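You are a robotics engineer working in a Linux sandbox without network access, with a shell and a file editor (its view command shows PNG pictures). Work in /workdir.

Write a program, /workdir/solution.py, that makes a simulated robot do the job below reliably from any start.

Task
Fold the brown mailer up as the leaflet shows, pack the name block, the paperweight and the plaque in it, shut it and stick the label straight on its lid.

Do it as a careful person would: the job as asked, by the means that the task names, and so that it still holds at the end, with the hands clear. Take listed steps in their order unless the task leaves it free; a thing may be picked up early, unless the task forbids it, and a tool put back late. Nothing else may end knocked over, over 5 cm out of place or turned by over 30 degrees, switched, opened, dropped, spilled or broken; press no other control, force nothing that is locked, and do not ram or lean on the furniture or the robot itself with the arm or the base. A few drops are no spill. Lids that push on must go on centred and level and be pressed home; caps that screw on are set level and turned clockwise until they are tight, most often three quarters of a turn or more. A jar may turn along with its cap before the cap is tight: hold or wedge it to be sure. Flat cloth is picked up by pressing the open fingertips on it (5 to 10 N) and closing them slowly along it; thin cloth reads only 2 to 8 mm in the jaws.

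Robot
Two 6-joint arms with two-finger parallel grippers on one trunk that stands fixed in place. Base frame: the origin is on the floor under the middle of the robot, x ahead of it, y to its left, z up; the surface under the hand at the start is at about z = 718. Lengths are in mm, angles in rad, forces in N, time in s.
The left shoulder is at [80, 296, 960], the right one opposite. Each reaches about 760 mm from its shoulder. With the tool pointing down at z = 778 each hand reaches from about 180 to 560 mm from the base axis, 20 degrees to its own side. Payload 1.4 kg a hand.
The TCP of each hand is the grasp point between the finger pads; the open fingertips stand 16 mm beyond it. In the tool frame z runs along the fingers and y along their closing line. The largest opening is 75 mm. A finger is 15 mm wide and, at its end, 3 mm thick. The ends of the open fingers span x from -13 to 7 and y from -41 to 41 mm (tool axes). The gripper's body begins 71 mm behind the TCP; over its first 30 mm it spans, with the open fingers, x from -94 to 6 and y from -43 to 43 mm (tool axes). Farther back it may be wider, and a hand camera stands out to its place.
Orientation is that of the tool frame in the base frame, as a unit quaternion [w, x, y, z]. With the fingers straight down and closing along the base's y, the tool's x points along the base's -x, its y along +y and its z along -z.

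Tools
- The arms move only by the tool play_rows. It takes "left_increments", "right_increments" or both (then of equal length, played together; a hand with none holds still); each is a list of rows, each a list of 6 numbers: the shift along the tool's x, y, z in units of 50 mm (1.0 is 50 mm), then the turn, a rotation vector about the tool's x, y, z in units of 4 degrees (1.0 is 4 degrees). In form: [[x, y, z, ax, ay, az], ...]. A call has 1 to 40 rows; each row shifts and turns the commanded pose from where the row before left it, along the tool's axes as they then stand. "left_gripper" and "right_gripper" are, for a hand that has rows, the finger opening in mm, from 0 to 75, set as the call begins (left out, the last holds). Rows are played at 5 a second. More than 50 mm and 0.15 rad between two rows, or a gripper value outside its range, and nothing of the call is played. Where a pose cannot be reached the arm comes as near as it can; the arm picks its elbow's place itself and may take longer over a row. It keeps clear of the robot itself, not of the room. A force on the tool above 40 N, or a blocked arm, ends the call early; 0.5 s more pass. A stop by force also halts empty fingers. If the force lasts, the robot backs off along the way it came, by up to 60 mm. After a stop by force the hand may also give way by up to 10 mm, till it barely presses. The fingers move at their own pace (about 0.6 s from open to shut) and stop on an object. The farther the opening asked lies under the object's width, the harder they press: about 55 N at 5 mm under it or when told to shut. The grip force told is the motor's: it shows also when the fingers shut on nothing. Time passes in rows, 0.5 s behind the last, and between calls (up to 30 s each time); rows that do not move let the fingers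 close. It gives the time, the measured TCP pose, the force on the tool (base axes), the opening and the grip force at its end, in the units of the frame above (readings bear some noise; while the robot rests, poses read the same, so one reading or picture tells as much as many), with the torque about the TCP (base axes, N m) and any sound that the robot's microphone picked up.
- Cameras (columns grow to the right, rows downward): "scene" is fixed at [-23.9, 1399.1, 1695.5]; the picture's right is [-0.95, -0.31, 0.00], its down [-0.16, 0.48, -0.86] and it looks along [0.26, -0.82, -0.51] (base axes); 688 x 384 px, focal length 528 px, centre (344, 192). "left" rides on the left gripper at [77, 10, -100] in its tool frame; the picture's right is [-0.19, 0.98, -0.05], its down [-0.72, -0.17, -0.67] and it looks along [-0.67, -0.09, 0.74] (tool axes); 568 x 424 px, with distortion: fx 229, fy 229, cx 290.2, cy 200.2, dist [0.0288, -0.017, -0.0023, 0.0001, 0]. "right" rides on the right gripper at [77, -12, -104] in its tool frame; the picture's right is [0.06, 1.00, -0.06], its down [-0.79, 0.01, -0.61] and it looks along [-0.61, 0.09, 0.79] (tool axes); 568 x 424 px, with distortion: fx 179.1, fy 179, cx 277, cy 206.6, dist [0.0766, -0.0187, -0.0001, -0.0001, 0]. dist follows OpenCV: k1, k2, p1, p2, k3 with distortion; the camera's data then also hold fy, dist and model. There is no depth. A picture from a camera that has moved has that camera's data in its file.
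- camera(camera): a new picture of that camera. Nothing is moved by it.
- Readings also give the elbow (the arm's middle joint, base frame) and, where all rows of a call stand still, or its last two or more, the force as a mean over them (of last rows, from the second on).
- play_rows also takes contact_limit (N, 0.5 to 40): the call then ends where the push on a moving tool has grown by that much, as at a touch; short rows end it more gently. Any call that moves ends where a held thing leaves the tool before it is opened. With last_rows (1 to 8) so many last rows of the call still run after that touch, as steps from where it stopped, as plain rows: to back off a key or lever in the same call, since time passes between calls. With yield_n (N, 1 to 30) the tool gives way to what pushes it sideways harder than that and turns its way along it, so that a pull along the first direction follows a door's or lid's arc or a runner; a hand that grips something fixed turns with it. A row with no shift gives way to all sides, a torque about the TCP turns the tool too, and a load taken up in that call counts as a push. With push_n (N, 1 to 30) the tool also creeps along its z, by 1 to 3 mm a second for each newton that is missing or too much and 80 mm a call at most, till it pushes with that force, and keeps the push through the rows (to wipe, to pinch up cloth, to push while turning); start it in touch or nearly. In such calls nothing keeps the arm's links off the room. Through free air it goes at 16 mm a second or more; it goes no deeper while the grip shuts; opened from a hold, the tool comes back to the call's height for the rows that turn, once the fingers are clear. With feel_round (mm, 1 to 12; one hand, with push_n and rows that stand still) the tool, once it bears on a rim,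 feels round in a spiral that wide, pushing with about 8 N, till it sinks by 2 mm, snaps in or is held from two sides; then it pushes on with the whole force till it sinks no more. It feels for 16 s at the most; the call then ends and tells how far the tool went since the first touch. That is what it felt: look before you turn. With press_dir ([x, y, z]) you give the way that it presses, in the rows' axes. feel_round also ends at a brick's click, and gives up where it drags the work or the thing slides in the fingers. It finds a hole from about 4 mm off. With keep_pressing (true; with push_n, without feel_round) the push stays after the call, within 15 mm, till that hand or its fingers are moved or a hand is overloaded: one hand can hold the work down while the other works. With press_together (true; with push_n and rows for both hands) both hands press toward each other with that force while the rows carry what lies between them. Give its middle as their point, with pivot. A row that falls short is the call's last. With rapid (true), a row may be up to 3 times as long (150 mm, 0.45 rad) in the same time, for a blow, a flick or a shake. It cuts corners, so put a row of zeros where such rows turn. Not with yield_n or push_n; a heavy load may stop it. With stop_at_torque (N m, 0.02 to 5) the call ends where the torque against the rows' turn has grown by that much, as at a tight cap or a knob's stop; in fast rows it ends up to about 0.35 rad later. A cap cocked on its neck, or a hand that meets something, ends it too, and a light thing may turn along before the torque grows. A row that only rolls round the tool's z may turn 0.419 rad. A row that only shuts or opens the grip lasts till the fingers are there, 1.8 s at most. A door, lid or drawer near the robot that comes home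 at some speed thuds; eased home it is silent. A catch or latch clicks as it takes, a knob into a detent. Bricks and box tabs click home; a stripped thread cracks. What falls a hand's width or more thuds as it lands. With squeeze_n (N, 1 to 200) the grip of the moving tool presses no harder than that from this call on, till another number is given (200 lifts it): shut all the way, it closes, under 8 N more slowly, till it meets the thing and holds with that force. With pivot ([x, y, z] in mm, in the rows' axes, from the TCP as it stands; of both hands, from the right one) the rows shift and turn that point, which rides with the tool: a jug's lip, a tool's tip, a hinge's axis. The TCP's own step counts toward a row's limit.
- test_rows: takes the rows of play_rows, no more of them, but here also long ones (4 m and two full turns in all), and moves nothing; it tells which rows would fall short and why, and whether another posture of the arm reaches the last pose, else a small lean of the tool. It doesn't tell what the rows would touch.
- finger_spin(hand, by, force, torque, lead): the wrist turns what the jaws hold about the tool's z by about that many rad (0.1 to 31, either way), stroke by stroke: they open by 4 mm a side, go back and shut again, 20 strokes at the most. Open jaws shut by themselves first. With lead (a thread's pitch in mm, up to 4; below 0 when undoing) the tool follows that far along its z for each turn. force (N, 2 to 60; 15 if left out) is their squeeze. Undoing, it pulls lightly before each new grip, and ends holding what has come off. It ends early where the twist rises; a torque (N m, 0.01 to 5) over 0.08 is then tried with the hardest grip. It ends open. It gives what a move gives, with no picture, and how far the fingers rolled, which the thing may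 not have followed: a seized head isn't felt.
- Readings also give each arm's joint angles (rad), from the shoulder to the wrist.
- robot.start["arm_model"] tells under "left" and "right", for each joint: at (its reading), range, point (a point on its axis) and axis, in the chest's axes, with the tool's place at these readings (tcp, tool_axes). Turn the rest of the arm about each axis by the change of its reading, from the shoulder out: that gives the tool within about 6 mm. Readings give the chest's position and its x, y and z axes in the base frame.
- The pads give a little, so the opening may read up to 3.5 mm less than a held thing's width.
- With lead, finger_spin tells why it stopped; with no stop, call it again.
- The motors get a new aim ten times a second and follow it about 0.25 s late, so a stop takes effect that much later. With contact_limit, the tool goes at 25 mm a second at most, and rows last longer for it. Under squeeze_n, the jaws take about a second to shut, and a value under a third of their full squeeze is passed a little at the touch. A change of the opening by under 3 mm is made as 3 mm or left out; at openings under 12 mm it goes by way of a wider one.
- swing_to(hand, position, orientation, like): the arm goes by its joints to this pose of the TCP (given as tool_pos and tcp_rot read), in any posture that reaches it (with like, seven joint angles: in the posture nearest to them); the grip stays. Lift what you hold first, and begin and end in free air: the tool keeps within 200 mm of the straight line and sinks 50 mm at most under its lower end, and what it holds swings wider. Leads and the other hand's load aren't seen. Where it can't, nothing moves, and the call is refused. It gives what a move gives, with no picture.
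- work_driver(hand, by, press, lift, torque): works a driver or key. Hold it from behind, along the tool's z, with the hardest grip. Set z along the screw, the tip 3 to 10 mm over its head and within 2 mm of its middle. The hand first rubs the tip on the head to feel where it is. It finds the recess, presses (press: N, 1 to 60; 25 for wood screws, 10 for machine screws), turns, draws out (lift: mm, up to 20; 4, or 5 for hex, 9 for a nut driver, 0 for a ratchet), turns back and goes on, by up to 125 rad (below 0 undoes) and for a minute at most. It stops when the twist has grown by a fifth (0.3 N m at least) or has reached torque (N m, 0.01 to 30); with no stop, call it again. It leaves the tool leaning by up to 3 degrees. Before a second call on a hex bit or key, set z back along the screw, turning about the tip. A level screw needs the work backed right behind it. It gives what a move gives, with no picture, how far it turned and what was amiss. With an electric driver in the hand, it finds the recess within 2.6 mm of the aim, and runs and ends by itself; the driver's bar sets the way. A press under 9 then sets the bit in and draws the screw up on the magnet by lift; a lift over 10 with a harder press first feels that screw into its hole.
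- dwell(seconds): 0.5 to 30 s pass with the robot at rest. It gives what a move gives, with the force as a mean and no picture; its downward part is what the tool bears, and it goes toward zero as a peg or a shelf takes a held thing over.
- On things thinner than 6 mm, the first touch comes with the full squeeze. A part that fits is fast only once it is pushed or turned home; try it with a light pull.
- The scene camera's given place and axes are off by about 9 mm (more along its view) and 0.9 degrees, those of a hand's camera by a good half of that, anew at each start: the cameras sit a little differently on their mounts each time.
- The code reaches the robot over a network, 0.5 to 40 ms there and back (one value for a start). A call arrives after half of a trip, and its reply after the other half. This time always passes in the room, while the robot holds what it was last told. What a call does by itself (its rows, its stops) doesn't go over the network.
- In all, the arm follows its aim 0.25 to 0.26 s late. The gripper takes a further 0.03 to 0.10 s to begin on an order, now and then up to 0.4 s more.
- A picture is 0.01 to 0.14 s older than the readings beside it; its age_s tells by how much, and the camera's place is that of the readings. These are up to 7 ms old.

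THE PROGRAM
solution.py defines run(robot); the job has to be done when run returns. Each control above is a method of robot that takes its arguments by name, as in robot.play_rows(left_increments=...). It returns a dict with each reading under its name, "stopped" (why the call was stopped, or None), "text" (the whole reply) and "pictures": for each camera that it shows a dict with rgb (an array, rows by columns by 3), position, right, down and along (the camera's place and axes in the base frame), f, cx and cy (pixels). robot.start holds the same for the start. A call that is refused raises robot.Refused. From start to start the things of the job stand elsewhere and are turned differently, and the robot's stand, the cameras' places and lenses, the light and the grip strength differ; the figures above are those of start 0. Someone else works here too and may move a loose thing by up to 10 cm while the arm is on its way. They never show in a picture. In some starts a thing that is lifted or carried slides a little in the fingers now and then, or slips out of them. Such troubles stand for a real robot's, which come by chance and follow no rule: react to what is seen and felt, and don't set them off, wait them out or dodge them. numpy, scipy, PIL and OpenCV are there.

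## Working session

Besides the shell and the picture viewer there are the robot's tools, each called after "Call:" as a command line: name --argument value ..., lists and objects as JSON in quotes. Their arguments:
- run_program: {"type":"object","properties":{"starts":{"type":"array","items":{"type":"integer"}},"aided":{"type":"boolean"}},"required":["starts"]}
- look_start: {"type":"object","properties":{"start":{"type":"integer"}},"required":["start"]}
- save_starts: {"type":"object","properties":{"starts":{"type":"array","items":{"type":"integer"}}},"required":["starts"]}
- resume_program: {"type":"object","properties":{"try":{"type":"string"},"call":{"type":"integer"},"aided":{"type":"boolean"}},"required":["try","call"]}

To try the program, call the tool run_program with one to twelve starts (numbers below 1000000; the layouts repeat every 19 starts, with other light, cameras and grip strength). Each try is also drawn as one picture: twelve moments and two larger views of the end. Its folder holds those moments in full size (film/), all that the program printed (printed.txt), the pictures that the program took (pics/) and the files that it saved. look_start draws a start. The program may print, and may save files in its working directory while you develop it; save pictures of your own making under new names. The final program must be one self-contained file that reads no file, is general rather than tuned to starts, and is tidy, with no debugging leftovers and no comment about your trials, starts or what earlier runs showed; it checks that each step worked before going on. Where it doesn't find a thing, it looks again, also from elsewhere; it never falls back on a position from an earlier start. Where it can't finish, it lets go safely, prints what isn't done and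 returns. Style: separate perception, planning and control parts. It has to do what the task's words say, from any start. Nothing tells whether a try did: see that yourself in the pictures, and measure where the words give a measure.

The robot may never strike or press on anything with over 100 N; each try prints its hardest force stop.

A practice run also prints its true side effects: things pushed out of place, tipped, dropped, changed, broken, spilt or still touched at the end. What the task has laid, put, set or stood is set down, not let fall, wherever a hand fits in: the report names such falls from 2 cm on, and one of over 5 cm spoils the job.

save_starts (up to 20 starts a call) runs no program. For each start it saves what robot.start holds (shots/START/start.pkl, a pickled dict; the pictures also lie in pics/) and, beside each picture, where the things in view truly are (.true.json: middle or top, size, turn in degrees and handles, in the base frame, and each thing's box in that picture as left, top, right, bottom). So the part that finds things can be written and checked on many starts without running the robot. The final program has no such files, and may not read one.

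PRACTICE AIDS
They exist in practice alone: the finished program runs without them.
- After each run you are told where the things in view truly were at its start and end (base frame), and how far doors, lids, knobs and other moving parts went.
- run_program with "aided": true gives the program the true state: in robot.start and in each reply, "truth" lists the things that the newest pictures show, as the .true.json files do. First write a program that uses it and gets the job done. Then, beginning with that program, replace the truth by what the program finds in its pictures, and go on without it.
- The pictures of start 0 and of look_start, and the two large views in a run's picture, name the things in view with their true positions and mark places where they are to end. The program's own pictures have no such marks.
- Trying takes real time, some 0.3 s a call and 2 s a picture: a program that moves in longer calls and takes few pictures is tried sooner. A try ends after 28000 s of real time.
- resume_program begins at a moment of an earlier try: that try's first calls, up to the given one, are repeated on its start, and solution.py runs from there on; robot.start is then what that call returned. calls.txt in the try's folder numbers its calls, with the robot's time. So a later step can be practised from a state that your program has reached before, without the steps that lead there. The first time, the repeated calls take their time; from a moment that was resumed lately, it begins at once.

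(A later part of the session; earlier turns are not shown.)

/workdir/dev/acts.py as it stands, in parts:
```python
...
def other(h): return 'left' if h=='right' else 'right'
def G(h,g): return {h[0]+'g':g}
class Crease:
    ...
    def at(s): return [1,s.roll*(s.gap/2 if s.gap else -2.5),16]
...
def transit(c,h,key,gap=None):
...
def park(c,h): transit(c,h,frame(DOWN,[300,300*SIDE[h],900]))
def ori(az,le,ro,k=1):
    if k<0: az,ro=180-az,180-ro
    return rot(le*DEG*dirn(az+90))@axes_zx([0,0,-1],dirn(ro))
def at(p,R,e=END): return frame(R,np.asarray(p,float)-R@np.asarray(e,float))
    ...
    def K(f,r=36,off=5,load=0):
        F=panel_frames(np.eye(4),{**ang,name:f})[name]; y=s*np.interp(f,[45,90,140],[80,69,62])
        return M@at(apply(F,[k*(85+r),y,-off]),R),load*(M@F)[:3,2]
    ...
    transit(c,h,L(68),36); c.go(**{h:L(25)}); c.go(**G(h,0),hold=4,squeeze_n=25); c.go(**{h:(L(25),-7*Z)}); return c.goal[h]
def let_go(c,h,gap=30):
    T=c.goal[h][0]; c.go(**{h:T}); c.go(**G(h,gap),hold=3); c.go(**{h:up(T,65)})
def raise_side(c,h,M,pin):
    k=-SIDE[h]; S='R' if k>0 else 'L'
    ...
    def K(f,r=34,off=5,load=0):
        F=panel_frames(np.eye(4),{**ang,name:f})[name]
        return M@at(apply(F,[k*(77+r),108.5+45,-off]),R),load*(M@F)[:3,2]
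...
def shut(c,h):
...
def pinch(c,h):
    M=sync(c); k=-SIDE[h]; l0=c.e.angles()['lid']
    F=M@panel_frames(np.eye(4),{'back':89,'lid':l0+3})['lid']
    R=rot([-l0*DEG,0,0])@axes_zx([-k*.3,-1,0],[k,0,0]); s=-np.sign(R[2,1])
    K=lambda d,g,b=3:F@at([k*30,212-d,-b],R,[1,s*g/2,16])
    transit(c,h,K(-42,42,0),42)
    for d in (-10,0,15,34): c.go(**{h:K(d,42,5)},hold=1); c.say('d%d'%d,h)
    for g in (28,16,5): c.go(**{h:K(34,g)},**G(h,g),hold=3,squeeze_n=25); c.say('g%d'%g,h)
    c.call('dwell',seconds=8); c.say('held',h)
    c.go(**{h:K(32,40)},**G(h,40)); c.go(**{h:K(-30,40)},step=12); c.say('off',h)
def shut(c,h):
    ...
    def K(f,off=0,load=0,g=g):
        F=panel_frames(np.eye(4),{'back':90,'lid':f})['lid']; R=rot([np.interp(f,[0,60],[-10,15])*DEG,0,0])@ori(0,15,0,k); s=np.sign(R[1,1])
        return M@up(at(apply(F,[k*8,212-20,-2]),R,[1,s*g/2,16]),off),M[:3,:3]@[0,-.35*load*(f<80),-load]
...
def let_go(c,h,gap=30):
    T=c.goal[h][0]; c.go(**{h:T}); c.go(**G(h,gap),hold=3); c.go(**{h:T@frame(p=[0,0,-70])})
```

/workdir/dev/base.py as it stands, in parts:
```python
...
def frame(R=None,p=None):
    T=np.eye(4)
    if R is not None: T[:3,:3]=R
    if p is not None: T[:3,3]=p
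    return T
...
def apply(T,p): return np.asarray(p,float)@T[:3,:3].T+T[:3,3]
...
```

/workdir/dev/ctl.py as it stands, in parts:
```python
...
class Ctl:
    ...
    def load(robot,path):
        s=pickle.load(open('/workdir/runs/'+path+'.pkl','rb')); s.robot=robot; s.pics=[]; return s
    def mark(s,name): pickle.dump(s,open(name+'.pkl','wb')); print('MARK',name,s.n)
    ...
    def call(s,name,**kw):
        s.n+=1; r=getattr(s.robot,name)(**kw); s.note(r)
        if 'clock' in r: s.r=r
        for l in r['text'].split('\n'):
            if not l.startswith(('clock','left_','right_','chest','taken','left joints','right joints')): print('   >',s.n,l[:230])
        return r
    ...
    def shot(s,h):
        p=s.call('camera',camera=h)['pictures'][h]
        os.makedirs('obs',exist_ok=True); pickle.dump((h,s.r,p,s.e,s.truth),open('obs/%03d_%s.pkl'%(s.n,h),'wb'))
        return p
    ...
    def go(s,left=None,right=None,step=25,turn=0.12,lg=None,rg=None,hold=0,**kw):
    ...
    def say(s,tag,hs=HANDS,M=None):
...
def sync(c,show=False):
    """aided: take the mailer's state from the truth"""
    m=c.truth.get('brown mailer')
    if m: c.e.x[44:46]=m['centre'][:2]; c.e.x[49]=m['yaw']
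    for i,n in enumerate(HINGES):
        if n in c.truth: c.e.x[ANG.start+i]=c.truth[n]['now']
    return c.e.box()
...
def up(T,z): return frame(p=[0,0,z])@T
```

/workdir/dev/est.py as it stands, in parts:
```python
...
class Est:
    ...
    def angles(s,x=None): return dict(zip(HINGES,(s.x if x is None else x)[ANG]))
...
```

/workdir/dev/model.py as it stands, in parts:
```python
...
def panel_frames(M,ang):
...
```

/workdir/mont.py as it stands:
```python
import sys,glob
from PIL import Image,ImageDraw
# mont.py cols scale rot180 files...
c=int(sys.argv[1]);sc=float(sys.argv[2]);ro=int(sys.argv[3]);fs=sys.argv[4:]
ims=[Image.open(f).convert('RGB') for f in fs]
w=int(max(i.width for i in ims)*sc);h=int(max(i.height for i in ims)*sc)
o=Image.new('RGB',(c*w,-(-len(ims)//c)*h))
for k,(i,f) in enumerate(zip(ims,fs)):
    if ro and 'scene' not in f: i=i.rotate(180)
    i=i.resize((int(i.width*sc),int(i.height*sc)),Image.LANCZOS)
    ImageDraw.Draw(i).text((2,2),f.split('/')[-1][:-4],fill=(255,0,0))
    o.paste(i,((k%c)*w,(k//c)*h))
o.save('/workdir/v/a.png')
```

Call:
resume_program --try "063_start8" --call 146 --aided true

```text
start 8: the program ran to its end; ended at 554 s after 78 calls; force stops 0; side effects: none; picture: runs/071_start8/film.png
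truly, at the start (base frame, mm): brown mailer middle [458.0, 58.0, 726.0], turned 168.0 degrees; name block middle [267.0, 302.0, 733.0], turned 65.0 degrees; brown mailer inside top [457.0, 54.0, 727.0], turned 168.0 degrees; paperweight middle [361.0, 422.0, 732.0], turned -68.0 degrees; plaque middle [478.0, 274.0, 732.0], turned -171.0 degrees; label middle [549.0, -261.0, 800.0], turned -78.0 degrees; brown mailer right lid wing middle [330.0, -80.0, 726.0], turned to 0.0 degrees (shut 90.0, open 0.0); brown mailer right back ear middle [335.0, 2.0, 726.0], turned to 0.0 degrees (shut 90.0, open 0.0); brown mailer lid middle [425.0, -99.0, 726.0], turned to -0.0 degrees (shut 90.0, open 0.0); brown mailer back wall middle [441.0, -21.0, 726.0], turned to -0.0 degrees (shut 90.0, open 0.0); brown mailer right front ear middle [368.0, 158.0, 726.0], turned to -0.0 degrees (shut 90.0, open 0.0); brown mailer tuck flap middle [410.0, -173.0, 726.0], turned to -0.0 degrees (shut 90.0, open 0.0); brown mailer right outer wall middle [344.0, 82.0, 726.0], turned to -0.0 degrees (shut 90.0, open 0.0); brown mailer right wall top middle [314.0, 88.0, 726.0], turned to 0.0 degrees (shut 90.0, open 0.0); brown mailer right inner wall middle [284.0, 94.0, 726.0], turned to 0.0 degrees (shut 90.0, open 0.0); brown mailer left lid wing middle [520.0, -119.0, 726.0], turned to 0.0 degrees (shut 90.0, open 0.0)
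truly, at the end (base frame, mm): brown mailer middle [393.0, 16.0, 726.0], turned -88.0 degrees; name block middle [267.0, 302.0, 733.0], turned 65.0 degrees; brown mailer inside top [397.0, 16.0, 727.0], turned -88.0 degrees; paperweight middle [361.0, 422.0, 732.0], turned -68.0 degrees; plaque middle [478.0, 274.0, 732.0], turned -171.0 degrees; label middle [549.0, -261.0, 800.0], turned -78.0 degrees; brown mailer left wall top middle [391.0, 101.0, 781.0], turned to 93.7 degrees (shut 90.0, open 0.0); brown mailer left lid wing middle [427.0, 91.0, 834.0], turned to 99.1 degrees (shut 90.0, open 0.0); brown mailer left front ear middle [360.0, 100.0, 752.0], turned to 89.5 degrees (shut 90.0, open 0.0); brown mailer left outer wall middle [390.0, 105.0, 754.0], turned to 89.5 degrees (shut 90.0, open 0.0); brown mailer left inner wall middle [391.0, 98.0, 753.0], turned to 85.5 degrees (shut 90.0, open 0.0); brown mailer right wall top middle [396.0, -69.0, 781.0], turned to 92.5 degrees (shut 90.0, open 0.0); brown mailer right lid wing middle [432.0, -57.0, 834.0], turned to 96.9 degrees (shut 90.0, open 0.0); brown mailer right outer wall middle [396.0, -72.0, 754.0], turned to 89.5 degrees (shut 90.0, open 0.0); brown mailer right inner wall middle [396.0, -65.0, 754.0], turned to 86.7 degrees (shut 90.0, open 0.0); label feeder middle [591.0, -252.0, 762.0], turned -78.0 degrees
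truly, parts that move: brown mailer right lid wing turns from 90 (shut) to 0 (open) degrees: 0 at the start, -0.3 to 163.3 on the way, 96.9 at the end; brown mailer right back ear turns from 90 (shut) to 0 (open) degrees: 0 at the start, 0 to 0 on the way, 0 at the end; brown mailer lid turns from 90 (shut) to 0 (open) degrees: -0 at the start, -23.8 to 1.8 on the way, -1.4 at the end; brown mailer back wall turns from 90 (shut) to 0 (open) degrees: -0 at the start, -0 to 90.2 on the way, 89.5 at the end; brown mailer right front ear turns from 90 (shut) to 0 (open) degrees: -0 at the start, -0 to 89.5 on the way, 89.5 at the end; brown mailer tuck flap turns from 90 (shut) to 0 (open) degrees: -0 at the start, -2.2 to 103.2 on the way, 25.7 at the end; brown mailer right outer wall turns from 90 (shut) to 0 (open) degrees: -0 at the start, -0 to 90 on the way, 89.5 at the end; brown mailer right wall top turns from 90 (shut) to 0 (open) degrees: 0 at the start, 0 to 93.6 on the way, 92.5 at the end
 -1] g30 box[-1 1 0] -90 t0 back=89 wingR=55
165 r-10: r[81.2 42.6 103.8] d[5.8 0 -4] F[2 -1 1] g38 box[1 0 0] -90 t0 lid=0 wingR=90
166 r10: r[61.5 39.9 104.8] d[5.5 2.7 -5] F[2 -4 1] g38 box[-0 0 0] -90 t0 lid=-3 wingR=120
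167 r34: r[43.7 47.4 105.7] d[-0.7 -4.8 -5.9] F[11 -3 3] g38 box[-5 6 1] -86 t1 lid=-2 tuck=-2 wingR=129
170 g14: r[44.9 50.5 100.3] d[-1.9 -0.9 -0.4] F[2 -3 2] g13 box[-4 3 0] -88 t0 lid=2 wingR=163
172 off: r[103.6 24.8 100.1] d[-1.6 3.8 -0.3] F[-1 1 -2] g66 box[-3 2 0] -88 t0 wingR=97
185 w100: l[-75.3 26.8 104.3] d[2.5 2.5 2.4] F[-4 -1 -1] g2 box[-0 0 0] -90 t0 lid=-0 wingL=99
189 off: l[-114.9 -1.1 140.3] d[-0.1 -0.6 1.3] F[1 2 -1] g30 box[-0 1 0] -90 t0 wingL=55
191 r-10: l[-80.9 43.1 103.9] d[-6.1 -2.1 -3.8] F[-2 1 0] g38 box[-0 0 0] -90 t0 wingL=90
192 r10: l[-61.9 40.1 104.7] d[-5.1 0.9 -4.6] F[-2 3 0] g38 box[-0 0 0] -90 t0 lid=-3 wingL=120
193 r34: l[-36.6 39.7 105.6] d[-6.4 1.2 -5.5] F[-2 -3 2] g38 box[-0 0 0] -90 t0 tuck=-0 wingL=133
196 g14: l[-42.7 48 102] d[-0.3 -0.1 -1.9] F[0 -2 1] g12 box[-0 0 0] -90 t0 lid=0 wingL=167
198 off: l[-102.6 26.3 101.2] d[0.6 0.7 -1.1] F[-0 -1 -1] g66 box[-0 0 0] -90 t0 wingL=99
MARK wings 198
201 grip: l[-43.8 57.9 187.1] d[-1.2 -2.8 1.4] F[-0 -4 1] g2 box[-0 0 0] -90 t0 lid=-2 tuck=2
202 t100: l[-43.6 77.5 158.5] d[-1.4 -1.9 -5.2] F[-3 -4 9] g2 box[-0 1 0] -90 t0 back=86 lid=-24 tuck=103
206 off: l[-76.7 41.2 196.4] d[-0.1 -0.2 1.3] F[2 4 -0] g30 box[-0 1 0] -90 t0 back=89 lid=-4 tuck=54
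MARK T1 206
208 d-10: l[-29.1 42.7 167.1] d[-0.9 -0.2 0.4] F[1 -0 0] g42 box[-0 -1 0] -90 t0
209 d0: l[-28.6 44.3 157.8] d[-1.4 -2.2 -0.3] F[1 3 3] g42 box[-0 -1 0] -90 t0
210 d15: l[-27.2 61.6 149.6] d[-2.8 -20 -7.1] F[-0 3 10] g43 box[-0 -1 0] -90 t0 lid=-16
211 d34: l[-27.7 46 122.7] d[-2.3 -5.1 0.8] F[1 2 -0] g42 box[-0 -1 0] -90 t0 lid=-4
212 g28: l[-30.2 47.6 123.3] d[0.2 -1.8 0.5] F[-2 -4 -0] g28 box[-0 -1 0] -90 t0 lid=-2 tuck=40
213 g16: l[-30.6 58.6 126.1] d[0.6 -6.7 -2] F[-1 0 6] g17 box[-0 -1 0] -90 t0 lid=-5 tuck=31
   > 214 stopped in row 4 (left hand): the held thing left the tool; the commanded pose is now the measured one
   > 215 stopped in row 1 (left hand): the held thing left the tool; the commanded pose is now the measured one
216 g5: l[-30 58.6 129.1] d[-0 -1.2 -4.9] F[2 1 11] g5 box[-0 0 0] -90 t0 lid=-2 tuck=10
217 held: l[-30 58.6 129.1] d[-0 -1.2 -4.9] F[1 3 11] g5 box[-0 0 0] -90 t0
219 off: l[-31.5 41.9 187] d[1.5 0.2 0.6] F[2 2 -1] g40 box[-0 0 0] -90 t0 tuck=26
MARK T2 224
```

```bash
cd /workdir && python - <<'EOF'
s=open('dev/acts.py').read()
s=s.replace("""    transit(c,h,K(-42,42,0),42)
    for d in (-10,0,15,34): c.go(**{h:K(d,42,5)},hold=1); c.say('d%d'%d,h)
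    for g in (28,16,5): c.go(**{h:K(34,g)},**G(h,g),hold=3,squeeze_n=25); c.say('g%d'%g,h)""","""    transit(c,h,K(-42,36,8),36)
    for d in (-10,0,15,30): c.go(**{h:K(d,36,8)},hold=1); c.say('d%d'%d,h)
    for g in (22,5): c.go(**{h:K(34,g)},**G(h,g),hold=3,squeeze_n=25); c.say('g%d'%g,h)""")
s=s.replace("c.go(**{h:K(32,40)},**G(h,40)); c.go(**{h:K(-30,40)},step=12)","c.go(**{h:K(32,66,7)},**G(h,66),hold=2); c.go(**{h:K(-25,66,7)},step=15)")
s+="""def let_go(c,h,gap=30):
    T=c.goal[h][0]; c.go(**{h:T}); c.go(**G(h,gap),hold=3); c.go(**{h:[up(T,30)@frame(p=[0,0,-10]),up(T,30)@frame(p=[0,0,-50])]})
"""
open('dev/acts.py','w').write(s)
EOF
cat > solution.py <<'EOF'
import sys,time; sys.path.insert(0,'/workdir/dev')
from acts import *
def run(robot):
    c=Ctl.load(robot,'071_start8/T1')
    pinch(c,'left'); park(c,'left'); let_go(c,'right'); park(c,'right'); c.mark('T2')
    shut(c,'right'); c.shot('scene')
EOF
sed -i 's/np.interp(f,\[0,60\],\[-10,15\])/np.interp(f,[0,60],[0,15])/; s/ori(0,15,0,k); s=np/ori(0,20,0,k); s=np/' dev/acts.py
```

```text
(no output)
```

Call:
resume_program --try "071_start8" --call 206 --aided true

```text
start 8: the program ran to its end; ended at 578 s after 32 calls; force stops 0; side effects: prize box flap is still touched; picture: runs/072_start8/film.png
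truly, at the start (base frame, mm): brown mailer middle [458.0, 58.0, 726.0], turned 168.0 degrees; name block middle [267.0, 302.0, 733.0], turned 65.0 degrees; brown mailer inside top [457.0, 54.0, 727.0], turned 168.0 degrees; paperweight middle [361.0, 422.0, 732.0], turned -68.0 degrees; plaque middle [478.0, 274.0, 732.0], turned -171.0 degrees; label middle [549.0, -261.0, 800.0], turned -78.0 degrees; brown mailer right lid wing middle [330.0, -80.0, 726.0], turned to 0.0 degrees (shut 90.0, open 0.0); brown mailer right back ear middle [335.0, 2.0, 726.0], turned to 0.0 degrees (shut 90.0, open 0.0); brown mailer lid middle [425.0, -99.0, 726.0], turned to -0.0 degrees (shut 90.0, open 0.0); brown mailer back wall middle [441.0, -21.0, 726.0], turned to -0.0 degrees (shut 90.0, open 0.0); brown mailer right front ear middle [368.0, 158.0, 726.0], turned to -0.0 degrees (shut 90.0, open 0.0); brown mailer tuck flap middle [410.0, -173.0, 726.0], turned to -0.0 degrees (shut 90.0, open 0.0); brown mailer right outer wall middle [344.0, 82.0, 726.0], turned to -0.0 degrees (shut 90.0, open 0.0); brown mailer right wall top middle [314.0, 88.0, 726.0], turned to 0.0 degrees (shut 90.0, open 0.0); brown mailer right inner wall middle [284.0, 94.0, 726.0], turned to 0.0 degrees (shut 90.0, open 0.0); brown mailer left lid wing middle [520.0, -119.0, 726.0], turned to 0.0 degrees (shut 90.0, open 0.0)
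truly, at the end (base frame, mm): brown mailer middle [381.0, 3.0, 726.0], turned -92.0 degrees; name block middle [267.0, 302.0, 733.0], turned 65.0 degrees; brown mailer inside top [385.0, 3.0, 727.0], turned -92.0 degrees; paperweight middle [361.0, 422.0, 732.0], turned -68.0 degrees; plaque middle [478.0, 274.0, 732.0], turned -171.0 degrees; label middle [549.0, -261.0, 800.0], turned -78.0 degrees; brown mailer tuck flap middle [324.0, 6.0, 822.0], turned to 61.2 degrees (shut 90.0, open 0.0); brown mailer lid middle [389.0, 3.0, 808.0], turned to 57.5 degrees (shut 90.0, open 0.0); brown mailer front wall middle [328.0, 5.0, 753.0], turned to 90.8 degrees (shut 90.0, open 0.0); brown mailer right lid wing middle [375.0, -71.0, 791.0], turned to 97.0 degrees (shut 90.0, open 0.0); brown mailer right wall top middle [378.0, -82.0, 781.0], turned to 92.6 degrees (shut 90.0, open 0.0); brown mailer right front ear middle [348.0, -81.0, 752.0], turned to 89.5 degrees (shut 90.0, open 0.0); brown mailer left lid wing middle [381.0, 77.0, 791.0], turned to 99.1 degrees (shut 90.0, open 0.0); brown mailer right inner wall middle [378.0, -78.0, 754.0], turned to 86.7 degrees (shut 90.0, open 0.0); brown mailer right outer wall middle [378.0, -85.0, 754.0], turned to 89.5 degrees (shut 90.0, open 0.0); brown mailer left wall top middle [384.0, 89.0, 781.0], turned to 93.7 degrees (shut 90.0, open 0.0)
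truly, parts that move: brown mailer right lid wing turns from 90 (shut) to 0 (open) degrees: 0 at the start, -0.3 to 163.3 on the way, 97 at the end; brown mailer right back ear turns from 90 (shut) to 0 (open) degrees: 0 at the start, 0 to 0 on the way, 0 at the end; brown mailer lid turns from 90 (shut) to 0 (open) degrees: -0 at the start, -23.8 to 86.5 on the way, 57.5 at the end; brown mailer back wall turns from 90 (shut) to 0 (open) degrees: -0 at the start, -0 to 91.4 on the way, 91.4 at the end; brown mailer right front ear turns from 90 (shut) to 0 (open) degrees: -0 at the start, -0 to 89.5 on the way, 89.5 at the end; brown mailer tuck flap turns from 90 (shut) to 0 (open) degrees: -0 at the start, -2.2 to 117.2 on the way, 61.2 at the end; brown mailer right outer wall turns from 90 (shut) to 0 (open) degrees: -0 at the start, -0 to 90 on the way, 89.5 at the end; brown mailer right wall top turns from 90 (shut) to 0 (open) degrees: 0 at the start, 0 to 93.6 on the way, 92.6 at the end
208 d-10: l[-28.2 46.3 164.5] d[-1.8 2.1 3] F[3 4 3] g36 box[-0 -1 0] -90 t0 lid=-2 tuck=88
209 d0: l[-28.4 44.9 156.6] d[-1.6 3.2 0.9] F[0 1 3] g36 box[-0 -1 0] -90 t0 tuck=101
210 d15: l[-29.2 40.4 144.1] d[-0.8 7.1 -1.6] F[-0 -0 7] g36 box[-0 -1 0] -90 t0 lid=4 tuck=117
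211 d30: l[-31.3 22.7 131.1] d[1.3 24.4 -3.6] F[-1 -5 10] g37 box[-0 0 0] -90 t0 lid=19
212 g22: l[-32 20.5 129.5] d[2 28.4 -5.5] F[-2 -10 14] g32 box[-0 0 0] -90 t0 front=89 lid=20
213 g5: l[-32.2 22.5 129.9] d[2.2 34.9 -5.7] F[-0 -10 14] g31 box[-0 0 0] -90 t0
214 held: l[-32.2 22.6 129.9] d[2.2 34.8 -5.7] F[-1 -9 14] g31 box[-0 0 0] -90 t0
216 off: l[-32.9 30.2 181.1] d[2.9 2.7 0.9] F[1 -1 -3] g66 box[-0 0 0] -90 t0 lid=2 tuck=70
MARK T2 221
223 l10: r[10.5 13.9 131.9] d[-2.5 9.1 4.9] F[-1 3 3] g36 box[-0 0 0] -90 t0 back=90 lid=17 tuck=116
224 l30: r[10.4 -7.5 124] d[-2.4 3.2 2] F[-3 5 2] g36 box[1 -4 0] -90 t0 lid=28 tuck=112
225 l50: r[10.6 -31.9 103.3] d[-2.6 5.1 3] F[3 -2 2] g36 box[1 -3 0] -90 t0 lid=50 tuck=98
226 l60: r[11.3 -40.7 89.1] d[-3.3 5.5 4.7] F[-1 2 3] g36 box[1 -3 0] -90 t0 lid=62 tuck=87
227 l70: r[11.3 -46.5 77.6] d[-3.3 4.8 3.1] F[1 1 3] g36 box[1 -4 0] -90 t0 lid=71 tuck=77
228 open: r[12 -55.4 74.8] d[-4 4.6 3.5] F[-1 3 1] g55 box[1 -8 0] -91 t0 tuck=70
229 l80: r[12.3 -57 61.8] d[-4.3 2 2.5] F[-0 -0 4] g55 box[1 -8 0] -91 t0 lid=81
230 l90: r[9.6 -52.5 52.2] d[-1.6 -4 -2.3] F[3 -4 14] g55 box[-2 -3 0] -92 t0 front=91 lid=86 tuck=48
231 press: r[10.6 -52.9 51.3] d[-2.6 -3.6 -1.5] F[0 -3 16] g55 box[-2 -3 0] -92 t0 tuck=46
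MARK down 232
234 up3: r[8.7 -52.1 55.5] d[-0.7 -4.5 -2.6] F[-1 0 -1] g55 box[-2 -3 0] -92 t0 tuck=55
235 up15: r[9.8 -53.7 66.3] d[-1.8 -2.9 -1.4] F[0 0 -0] g55 box[-1 -6 0] -92 t0 lid=77 tuck=57
236 up50: r[10.6 -55.7 98.9] d[-2.6 -0.8 1] F[-1 -1 -1] g55 box[-0 -6 0] -92 t0 lid=58 tuck=61
```

```bash
cd /workdir && cat >> dev/acts.py <<'EOF'
def shut(c,h):
    M=sync(c); k=-SIDE[h]; o=other(h); l0=c.e.angles()['lid']; g=33; t=113
    def K(f,off=0,load=0,g=g,pitch=None,a=None):
        F=panel_frames(np.eye(4),{'back':90,'lid':f})['lid']
        if pitch is None: pitch=max(0,f-33)
        if a is None: a=g*np.sin((t-(90-f+pitch))*DEG)/np.sin(t*DEG)-2.3
        R=rot([pitch*DEG,0,0])@ori(0,15,0,k); s=np.sign(R[1,1])
        return M@up(at(apply(F,[k*5,212-a,-1.5]),R,[1,s*g/2,16]),off),M[:3,:3]@[0,-.2*load*(f<80),-load]
    transit(c,h,K(l0-3,45),g)
    for fs in ([l0,10],[20,30],[40,50],[60],[66],[72]): c.go(**{h:[K(f,load=4) for f in fs]},step=12); c.say('l%d'%fs[-1],h)
    c.mark('in')
    L=lambda f,z=0,F=3:K(f,z,F,42,0,26)
    c.go(**{h:L(74)},**G(h,42),hold=1); c.say('open',h)
    for f in (82,90): c.go(**{h:L(f)},hold=1); c.say('l%d'%f,h)
    c.go(**{h:L(90,0,8)},hold=1); c.say('press',h); c.shot(h); c.mark('down'); c.call('dwell',seconds=8)
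    for z in (3,15,50): c.go(**{h:L(90,z,0)},hold=1); c.say('up%d'%z,h)
    c.shot(h)
EOF
cat > solution.py <<'EOF'
import sys,time; sys.path.insert(0,'/workdir/dev')
from acts import *
def run(robot):
    c=Ctl.load(robot,'072_start8/T2')
    shut(c,'right'); c.shot('scene')
EOF
```

```text
(no output)
```

Call:
resume_program --try "072_start8" --call 221 --aided true

```text
start 8: the program ran to its end; ended at 582 s after 19 calls; force stops 0; side effects: none; picture: runs/073_start8/film.png
truly, at the start (base frame, mm): brown mailer middle [458.0, 58.0, 726.0], turned 168.0 degrees; name block middle [267.0, 302.0, 733.0], turned 65.0 degrees; brown mailer inside top [457.0, 54.0, 727.0], turned 168.0 degrees; paperweight middle [361.0, 422.0, 732.0], turned -68.0 degrees; plaque middle [478.0, 274.0, 732.0], turned -171.0 degrees; label middle [549.0, -261.0, 800.0], turned -78.0 degrees; brown mailer right lid wing middle [330.0, -80.0, 726.0], turned to 0.0 degrees (shut 90.0, open 0.0); brown mailer right back ear middle [335.0, 2.0, 726.0], turned to 0.0 degrees (shut 90.0, open 0.0); brown mailer lid middle [425.0, -99.0, 726.0], turned to -0.0 degrees (shut 90.0, open 0.0); brown mailer back wall middle [441.0, -21.0, 726.0], turned to -0.0 degrees (shut 90.0, open 0.0); brown mailer right front ear middle [368.0, 158.0, 726.0], turned to -0.0 degrees (shut 90.0, open 0.0); brown mailer tuck flap middle [410.0, -173.0, 726.0], turned to -0.0 degrees (shut 90.0, open 0.0); brown mailer right outer wall middle [344.0, 82.0, 726.0], turned to -0.0 degrees (shut 90.0, open 0.0); brown mailer right wall top middle [314.0, 88.0, 726.0], turned to 0.0 degrees (shut 90.0, open 0.0); brown mailer right inner wall middle [284.0, 94.0, 726.0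], turned to 0.0 degrees (shut 90.0, open 0.0); brown mailer left lid wing middle [520.0, -119.0, 726.0], turned to 0.0 degrees (shut 90.0, open 0.0)
truly, at the end (base frame, mm): brown mailer middle [383.0, 1.0, 726.0], turned -91.0 degrees; name block middle [267.0, 302.0, 733.0], turned 65.0 degrees; brown mailer inside top [387.0, 1.0, 727.0], turned -91.0 degrees; paperweight middle [361.0, 422.0, 732.0], turned -68.0 degrees; plaque middle [478.0, 274.0, 732.0], turned -171.0 degrees; label middle [549.0, -261.0, 800.0], turned -78.0 degrees; brown mailer lid middle [383.0, 1.0, 778.0], turned to 91.5 degrees (shut 90.0, open 0.0); brown mailer front wall middle [329.0, 2.0, 753.0], turned to 89.4 degrees (shut 90.0, open 0.0); brown mailer tuck flap middle [332.0, 2.0, 752.0], turned to 88.0 degrees (shut 90.0, open 0.0); brown mailer right wall top middle [381.0, -84.0, 781.0], turned to 92.5 degrees (shut 90.0, open 0.0); brown mailer right lid wing middle [382.0, -74.0, 759.0], turned to 97.0 degrees (shut 90.0, open 0.0); brown mailer right front ear middle [351.0, -84.0, 752.0], turned to 89.5 degrees (shut 90.0, open 0.0); brown mailer left wall top middle [384.0, 86.0, 781.0], turned to 93.7 degrees (shut 90.0, open 0.0); brown mailer right inner wall middle [381.0, -80.0, 754.0], turned to 86.7 degrees (shut 90.0, open 0.0); brown mailer left lid wing middle [385.0, 75.0, 759.0], turned to 99.1 degrees (shut 90.0, open 0.0); brown mailer right outer wall middle [381.0, -88.0, 754.0], turned to 89.5 degrees (shut 90.0, open 0.0)
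truly, parts that move: brown mailer right lid wing turns from 90 (shut) to 0 (open) degrees: 0 at the start, 0 to 97 on the way, 97 at the end; brown mailer right back ear turns from 90 (shut) to 0 (open) degrees: 0 at the start, 0 to 0 on the way, 0 at the end; brown mailer lid turns from 90 (shut) to 0 (open) degrees: -0 at the start, -4 to 91.5 on the way, 91.5 at the end; brown mailer back wall turns from 90 (shut) to 0 (open) degrees: -0 at the start, -0 to 91.4 on the way, 91.1 at the end; brown mailer right front ear turns from 90 (shut) to 0 (open) degrees: -0 at the start, -0 to 89.5 on the way, 89.5 at the end; brown mailer tuck flap turns from 90 (shut) to 0 (open) degrees: -0 at the start, -0 to 117.2 on the way, 88 at the end; brown mailer right outer wall turns from 90 (shut) to 0 (open) degrees: -0 at the start, -0 to 89.5 on the way, 89.5 at the end; brown mailer right wall top turns from 90 (shut) to 0 (open) degrees: 0 at the start, 0 to 92.6 on the way, 92.5 at the end
223 l10: r[6.5 16.4 136.2] d[-1.5 7.1 4.1] F[-4 4 3] g33 box[-0 -1 0] -90 t0 back=90 lid=15 tuck=115
224 l30: r[6.3 -3.9 121.5] d[-1.3 3.6 1.1] F[-4 3 5] g33 box[-0 -1 0] -90 t0 lid=30 tuck=113
225 l50: r[7.7 -26.4 96.7] d[-2.7 6.8 3.5] F[-4 2 3] g33 box[-0 -1 0] -90 t0 lid=54 tuck=109
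226 l60: r[8.9 -33.6 81] d[-3.9 7.3 5.8] F[-3 1 1] g33 box[-0 -1 0] -90 t0 lid=66 tuck=107
227 l66: r[9 -36.9 70.9] d[-4 7.6 7.4] F[-0 -0 4] g33 box[-0 0 0] -90 t0 lid=72 tuck=105
   > 228 stopped in row 1 (right hand): the held thing left the tool; the commanded pose is now the measured one
229 l72: r[7.8 -33.2 68] d[-2.8 2 1.6] F[1 -3 9] g32 box[-1 7 0] -90 t0 lid=75 tuck=101
MARK in 229
230 open: r[7.5 -45.1 74.4] d[-2.5 3.5 3.4] F[3 -2 3] g42 box[2 -5 0] -91 t0
231 l82: r[7.1 -47.1 64.5] d[-2.1 3.1 2.7] F[0 -0 3] g42 box[2 -5 0] -91 t0 lid=84 tuck=95
232 l90: r[7.3 -47.9 54.7] d[-2.3 2.9 1.8] F[-1 1 7] g42 box[2 -4 0] -91 t0 lid=92 tuck=88
233 press: r[8 -47.9 53.6] d[-3 2.9 2.9] F[-1 1 12] g41 box[2 -4 0] -91 t0
MARK down 234
236 up3: r[5.2 -46.8 57.8] d[-0.2 1.8 1.7] F[0 -0 -1] g42 box[2 -4 0] -91 t0
237 up15: r[6.2 -48.2 69.7] d[-1.2 3.2 1.8] F[-0 1 -2] g42 box[2 -4 0] -91 t0
238 up50: r[6.1 -47.8 104] d[-1.1 2.8 2.5] F[0 -0 -2] g42 box[2 -4 0] -91 t0
```

```bash
cd /workdir && python mont.py 2 1 0 runs/073_start8/pics/*.png runs/073_start8/film/11*
```

```text
(no output)
```

View /workdir/v/a.png

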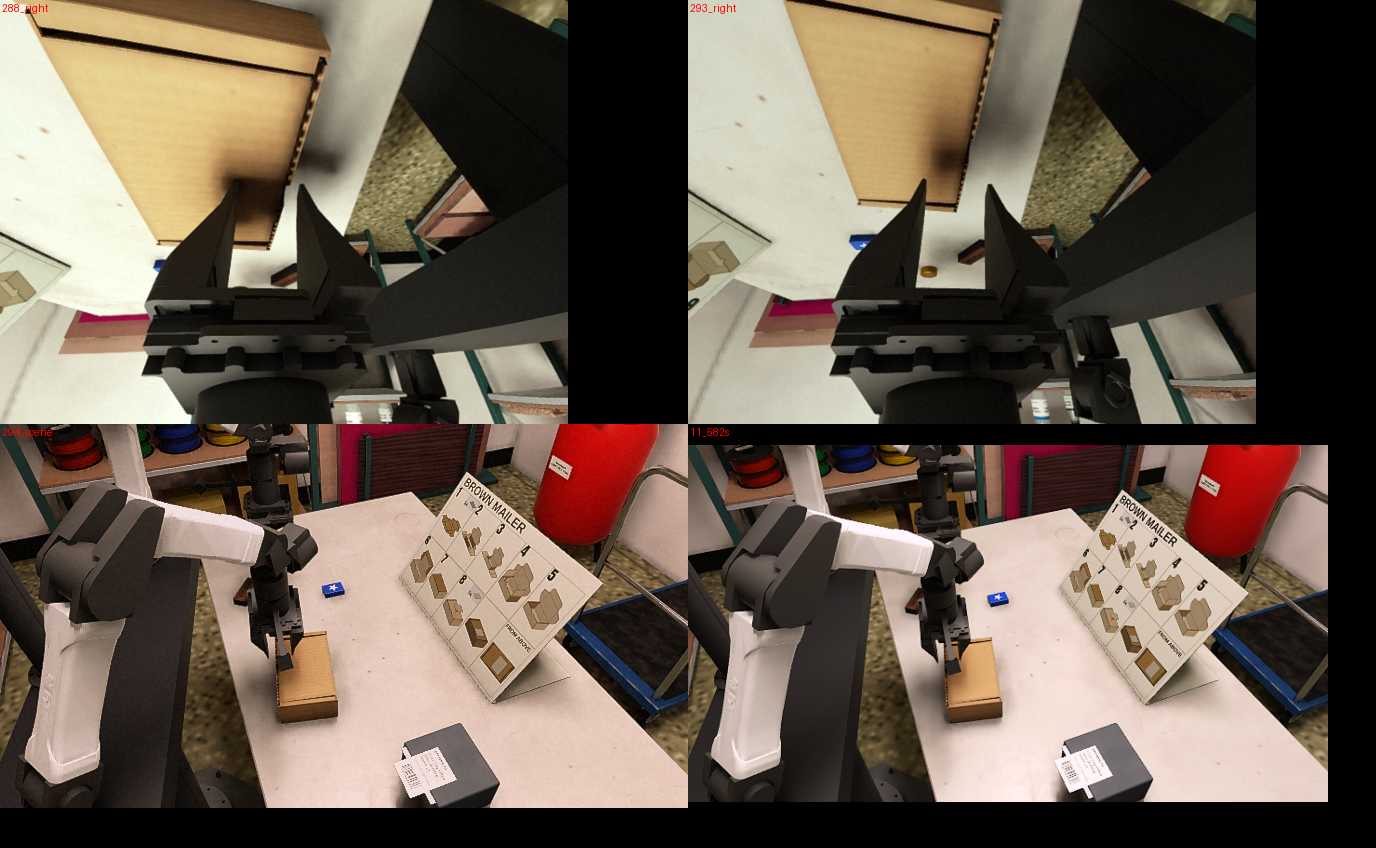

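```bash
cd /workdir && cat > solution.py <<'EOF'
import sys,time; sys.path.insert(0,'/workdir/dev')
from acts import *
def run(robot):
    c=Ctl.load(robot,'073_start8/down'); h='right'
    c.go(right=up(c.goal[h][0],120)); sync(c); c.mark('shut')
    print(c.truth['label'],c.truth['label feeder'])
    for p,R in (([560,-255,840],ori(190,10,190)),([500,-262,815],ori(190,70,270)),([535,-215,815],ori(110,55,190))):
        c.go(right=at(p,R),hold=1); c.shot(h)
EOF
python - <<'EOF'
import json,glob
for i in range(19):
    T={}
    for f in glob.glob(f'/workdir/shots/{i}/**/*.true.json',recursive=True):
        d=json.load(open(f)); d=d if isinstance(d,list) else d.get('things',d)
        for t in d: T[t['name']]=t
    print(i,' '.join(f"{n[:5]}({T[n]['centre'][0]:.0f},{T[n]['centre'][1]:.0f},{T[n].get('yaw',0):.0f})" for n in ('brown mailer','name block','paperweight','plaque','label') if n in T),[f"{n[:7]}({t['centre'][0]:.0f},{t['centre'][1]:.0f},{t.get('yaw',0):.0f})" for n,t in T.items() if 'leaf' in n])
EOF
```

```text
0 brown(348,55,-104) name (280,279,-32) paper(506,215,172) plaqu(595,267,-151) label(557,-175,-118) []
1 brown(268,51,-99) name (263,327,-121) paper(461,191,-138) plaqu(355,290,-44) label(353,-410,-89) []
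2 brown(346,165,-51) name (196,552,126) paper(304,385,-175) plaqu(305,564,176) label(355,-132,-42) []
3 brown(435,-40,-28) name (375,213,95) paper(597,316,-91) plaqu(504,346,166) label(477,-305,-62) []
4 brown(338,125,-86) name (283,359,-179) paper(490,408,7) plaqu(638,377,-77) label(514,-128,-102) []
5 brown(424,35,-129) name (550,258,-27) paper(452,266,74) plaqu(660,200,-131) label(504,-354,-87) []
6 brown(243,-30,-91) name (233,241,-6) paper(455,175,85) plaqu(366,205,28) label(338,-445,-71) []
7 brown(394,45,-142) name (310,250,92) paper(392,348,-152) plaqu(484,423,45) label(491,-299,-91) []
8 brown(458,58,168) name (267,302,65) paper(361,422,-68) plaqu(478,274,-171) label(549,-261,-78) []
9 brown(341,-165,79) name (319,81,-119) paper(553,-99,153) plaqu(508,-57,48) label(108,-501,-112) ['leaflet(502,-465,-128)']
10 brown(321,-77,-104) name (330,171,-35) paper(588,-34,-159) plaqu(451,144,52) label(234,-475,-115) []
11 brown(315,-92,-105) name (281,161,94) paper(530,44,-143) plaqu(645,91,-23) label(280,-502,-77) []
12 brown(511,172,162) name (329,469,-57) paper(412,360,90) plaqu(491,343,74) label(506,-257,-57) []
13 brown(316,127,-135) name (207,340,72) paper(376,382,-75) plaqu(269,448,128) label(390,-197,-90) []
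14 brown(410,15,-104) name (585,172,44) paper(419,371,-82) plaqu(430,281,-94) label(569,-254,-50) []
15 brown(473,-41,144) name (279,285,45) paper(367,245,34) plaqu(454,275,29) label(497,-376,-52) []
16 brown(401,-133,-79) name (513,178,-80) paper(637,142,123) plaqu(483,74,59) label(480,-420,-111) []
17 brown(451,-50,-25) name (403,373,-93) paper(505,316,33) plaqu(351,282,152) label(560,-261,-78) []
18 brown(326,-6,-51) name (236,461,154) paper(545,282,81) plaqu(437,247,-67) label(526,-283,-121) []
```

Call:
resume_program --try "073_start8" --call 234 --aided true

```text
start 8: the program crashed; ended at 572 s after 1 calls; force stops 0; side effects: none; picture: runs/074_start8/film.png
truly, at the start (base frame, mm): brown mailer middle [458.0, 58.0, 726.0], turned 168.0 degrees; name block middle [267.0, 302.0, 733.0], turned 65.0 degrees; brown mailer inside top [457.0, 54.0, 727.0], turned 168.0 degrees; paperweight middle [361.0, 422.0, 732.0], turned -68.0 degrees; plaque middle [478.0, 274.0, 732.0], turned -171.0 degrees; label middle [549.0, -261.0, 800.0], turned -78.0 degrees; brown mailer right lid wing middle [330.0, -80.0, 726.0], turned to 0.0 degrees (shut 90.0, open 0.0); brown mailer right back ear middle [335.0, 2.0, 726.0], turned to 0.0 degrees (shut 90.0, open 0.0); brown mailer lid middle [425.0, -99.0, 726.0], turned to -0.0 degrees (shut 90.0, open 0.0); brown mailer back wall middle [441.0, -21.0, 726.0], turned to -0.0 degrees (shut 90.0, open 0.0); brown mailer right front ear middle [368.0, 158.0, 726.0], turned to -0.0 degrees (shut 90.0, open 0.0); brown mailer tuck flap middle [410.0, -173.0, 726.0], turned to -0.0 degrees (shut 90.0, open 0.0); brown mailer right outer wall middle [344.0, 82.0, 726.0], turned to -0.0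 degrees (shut 90.0, open 0.0); brown mailer right wall top middle [314.0, 88.0, 726.0], turned to 0.0 degrees (shut 90.0, open 0.0); brown mailer right inner wall middle [284.0, 94.0, 726.0], turned to 0.0 degrees (shut 90.0, open 0.0); brown mailer left lid wing middle [520.0, -119.0, 726.0], turned to 0.0 degrees (shut 90.0, open 0.0)
truly, at the end (base frame, mm): brown mailer middle [383.0, 1.0, 726.0], turned -91.0 degrees; name block middle [267.0, 302.0, 733.0], turned 65.0 degrees; brown mailer inside top [387.0, 1.0, 727.0], turned -91.0 degrees; paperweight middle [361.0, 422.0, 732.0], turned -68.0 degrees; plaque middle [478.0, 274.0, 732.0], turned -171.0 degrees; label middle [549.0, -261.0, 800.0], turned -78.0 degrees; brown mailer lid middle [383.0, 1.0, 778.0], turned to 91.5 degrees (shut 90.0, open 0.0); brown mailer right wall top middle [381.0, -84.0, 781.0], turned to 92.5 degrees (shut 90.0, open 0.0); brown mailer front wall middle [329.0, 2.0, 753.0], turned to 89.4 degrees (shut 90.0, open 0.0); brown mailer tuck flap middle [332.0, 2.0, 752.0], turned to 88.0 degrees (shut 90.0, open 0.0); brown mailer left wall top middle [384.0, 86.0, 781.0], turned to 93.7 degrees (shut 90.0, open 0.0); brown mailer right lid wing middle [382.0, -74.0, 759.0], turned to 97.0 degrees (shut 90.0, open 0.0); brown mailer right inner wall middle [381.0, -80.0, 754.0], turned to 86.7 degrees (shut 90.0, open 0.0); brown mailer left lid wing middle [385.0, 75.0, 759.0], turned to 99.1 degrees (shut 90.0, open 0.0); brown mailer right outer wall middle [381.0, -88.0, 754.0], turned to 89.5 degrees (shut 90.0, open 0.0); brown mailer back wall middle [435.0, 0.0, 753.0], turned to 91.1 degrees (shut 90.0, open 0.0)
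truly, parts that move: brown mailer right lid wing turns from 90 (shut) to 0 (open) degrees: 0 at the start, 0 to 97 on the way, 97 at the end; brown mailer right back ear turns from 90 (shut) to 0 (open) degrees: 0 at the start, 0 to 89.5 on the way, 89.5 at the end; brown mailer lid turns from 90 (shut) to 0 (open) degrees: -0 at the start, -0 to 91.5 on the way, 91.5 at the end; brown mailer back wall turns from 90 (shut) to 0 (open) degrees: -0 at the start, -0 to 91.4 on the way, 91.1 at the end; brown mailer right front ear turns from 90 (shut) to 0 (open) degrees: -0 at the start, -0 to 89.5 on the way, 89.5 at the end; brown mailer tuck flap turns from 90 (shut) to 0 (open) degrees: -0 at the start, -0 to 114.7 on the way, 88 at the end; brown mailer right outer wall turns from 90 (shut) to 0 (open) degrees: -0 at the start, -0 to 89.5 on the way, 89.5 at the end; brown mailer right wall top turns from 90 (shut) to 0 (open) degrees: 0 at the start, 0 to 92.6 on the way, 92.5 at the end
MARK shut 235
Traceback (most recent call last):
  File "solution.py", line 6, in run
    print(c.truth['label'],c.truth['label feeder'])
                           ~~~~~~~^^^^^^^^^^^^^^^^
KeyError: 'label feeder'
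```

```bash
cd /workdir && sed -i "s/,c.truth\['label feeder'\]//" solution.py; python - <<'EOF'
import json,glob
S={}
for i in range(38):
    for f in glob.glob(f'/workdir/shots/{i}/**/*.true.json',recursive=True):
        d=json.load(open(f)); d=d if isinstance(d,list) else d.get('things',d)
        for t in d:
            if not t['name'].startswith('brown mailer '): S.setdefault(t['name'],{})[i]=t
for n,v in S.items(): print(n,len(v),list(v.values())[0],sorted(set(tuple(t['size']) for t in v.values()))[::6])
EOF
```

```text
brown mailer 38 {'name': 'brown mailer', 'centre': [348.0, 55.0, 719.0], 'size': [176.0, 107.0, 3.0], 'yaw': -104.0, 'tilt': 0, 'foot_top_z': [718.0, 721.0], 'box': [80, 85, 233, 165]} [(176.0, 107.0, 3.0)]
name block 38 {'name': 'name block', 'centre': [280.0, 279.0, 727.0], 'size': [86.0, 34.0, 18.0], 'yaw': -32.0, 'tilt': 0, 'foot_top_z': [718.0, 736.0], 'box': [288, -23, 351, 84]} [(86.0, 34.0, 18.0)]
paperweight 38 {'name': 'paperweight', 'centre': [506.0, 215.0, 726.0], 'size': [42.0, 42.0, 16.0], 'yaw': 172.0, 'tilt': 0, 'foot_top_z': [718.0, 734.0], 'box': [284, 184, 308, 207]} [(42.0, 42.0, 16.0)]
plaque 38 {'name': 'plaque', 'centre': [595.0, 267.0, 726.0], 'size': [50.0, 34.0, 16.0], 'yaw': -151.0, 'tilt': 0, 'foot_top_z': [718.0, 734.0], 'box': [314, 211, 342, 235]} [(50.0, 34.0, 16.0)]
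label 37 {'name': 'label', 'centre': [557.0, -175.0, 793.0], 'size': [60.0, 80.0, 0.0], 'yaw': -118.0, 'tilt': 0, 'foot_top_z': [792.0, 794.0], 'box': [78, 256, 124, 281]} [(60.0, 80.0, 0.0)]
label feeder 7 {'name': 'label feeder', 'centre': [384.0, -100.0, 759.0], 'size': [120.0, 118.0, 75.0], 'yaw': -42.0, 'tilt': 0, 'foot_top_z': [722.0, 797.0], 'box': [-5, 141, 116, 218]} [(120.0, 118.0, 75.0)]
leaflet 1 {'name': 'leaflet', 'centre': [502.0, -465.0, 846.0], 'size': [420.0, 193.0, 265.0], 'yaw': -128.0, 'tilt': 0, 'foot_top_z': [714.0, 979.0]} [(420.0, 193.0, 265.0)]
```

Call:
resume_program --try "073_start8" --call 234 --aided true

```text
start 8: the program ran to its end; ended at 583 s after 7 calls; force stops 0; side effects: pm label feed is still touched; picture: runs/075_start8/film.png
truly, at the start (base frame, mm): brown mailer middle [458.0, 58.0, 726.0], turned 168.0 degrees; name block middle [267.0, 302.0, 733.0], turned 65.0 degrees; brown mailer inside top [457.0, 54.0, 727.0], turned 168.0 degrees; paperweight middle [361.0, 422.0, 732.0], turned -68.0 degrees; plaque middle [478.0, 274.0, 732.0], turned -171.0 degrees; label middle [549.0, -261.0, 800.0], turned -78.0 degrees; brown mailer right lid wing middle [330.0, -80.0, 726.0], turned to 0.0 degrees (shut 90.0, open 0.0); brown mailer right back ear middle [335.0, 2.0, 726.0], turned to 0.0 degrees (shut 90.0, open 0.0); brown mailer lid middle [425.0, -99.0, 726.0], turned to -0.0 degrees (shut 90.0, open 0.0); brown mailer back wall middle [441.0, -21.0, 726.0], turned to -0.0 degrees (shut 90.0, open 0.0); brown mailer right front ear middle [368.0, 158.0, 726.0], turned to -0.0 degrees (shut 90.0, open 0.0); brown mailer tuck flap middle [410.0, -173.0, 726.0], turned to -0.0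 degrees (shut 90.0, open 0.0); brown mailer right outer wall middle [344.0, 82.0, 726.0], turned to -0.0 degrees (shut 90.0, open 0.0); brown mailer right wall top middle [314.0, 88.0, 726.0], turned to 0.0 degrees (shut 90.0, open 0.0); brown mailer right inner wall middle [284.0, 94.0, 726.0], turned to 0.0 degrees (shut 90.0, open 0.0); brown mailer left lid wing middle [520.0, -119.0, 726.0], turned to 0.0 degrees (shut 90.0, open 0.0)
truly, at the end (base frame, mm): name block middle [267.0, 302.0, 733.0], turned 65.0 degrees; paperweight middle [361.0, 422.0, 732.0], turned -68.0 degrees; plaque middle [478.0, 274.0, 732.0], turned -171.0 degrees; label middle [549.0, -260.0, 799.0], turned -79.0 degrees; label feeder middle [591.0, -251.0, 762.0], turned -79.0 degrees; brown mailer right wall top middle [381.0, -84.0, 781.0], turned to 92.5 degrees (shut 90.0, open 0.0); brown mailer right outer wall middle [381.0, -88.0, 754.0], turned to 89.5 degrees (shut 90.0, open 0.0); brown mailer right inner wall middle [381.0, -80.0, 754.0], turned to 86.7 degrees (shut 90.0, open 0.0); brown mailer right lid wing middle [382.0, -74.0, 759.0], turned to 97.0 degrees (shut 90.0, open 0.0); brown mailer back wall middle [435.0, 0.0, 753.0], turned to 91.1 degrees (shut 90.0, open 0.0); brown mailer lid middle [383.0, 1.0, 778.0], turned to 91.5 degrees (shut 90.0, open 0.0); brown mailer left wall top middle [384.0, 86.0, 781.0], turned to 93.7 degrees (shut 90.0, open 0.0); brown mailer left outer wall middle [384.0, 89.0, 754.0], turned to 89.5 degrees (shut 90.0, open 0.0); brown mailer left lid wing middle [385.0, 75.0, 759.0], turned to 99.1 degrees (shut 90.0, open 0.0); brown mailer tuck flap middle [332.0, 2.0, 752.0], turned to 88.0 degrees (shut 90.0, open 0.0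); brown mailer front wall middle [329.0, 2.0, 753.0], turned to 89.4 degrees (shut 90.0, open 0.0)
truly, parts that move: brown mailer right lid wing turns from 90 (shut) to 0 (open) degrees: 0 at the start, 0 to 97 on the way, 97 at the end; brown mailer right back ear turns from 90 (shut) to 0 (open) degrees: 0 at the start, 0 to 0 on the way, 0 at the end; brown mailer lid turns from 90 (shut) to 0 (open) degrees: -0 at the start, -0 to 91.5 on the way, 91.5 at the end; brown mailer back wall turns from 90 (shut) to 0 (open) degrees: -0 at the start, -0 to 91.1 on the way, 91.1 at the end; brown mailer right front ear turns from 90 (shut) to 0 (open) degrees: -0 at the start, -0 to 89.5 on the way, 89.5 at the end; brown mailer tuck flap turns from 90 (shut) to 0 (open) degrees: -0 at the start, -0 to 88 on the way, 88 at the end; brown mailer right outer wall turns from 90 (shut) to 0 (open) degrees: -0 at the start, -0 to 89.5 on the way, 89.5 at the end; brown mailer right wall top turns from 90 (shut) to 0 (open) degrees: 0 at the start, 0 to 92.5 on the way, 92.5 at the end
MARK shut 235
{'name': 'label', 'centre': [549.0, -261.0, 800.0], 'size': [60.0, 80.0, 0.0], 'yaw': -78.0, 'tilt': 0, 'foot_top_z': [799.0, 800.0]}
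   UNREACHABLE right 8.4 [0.46, 1.49, 0.25, 1.54, 2.51, 0.35]
```

```bash
cd /workdir && python mont.py 2 1.3 1 runs/075_start8/pics/*.png
```

```text
(no output)
```

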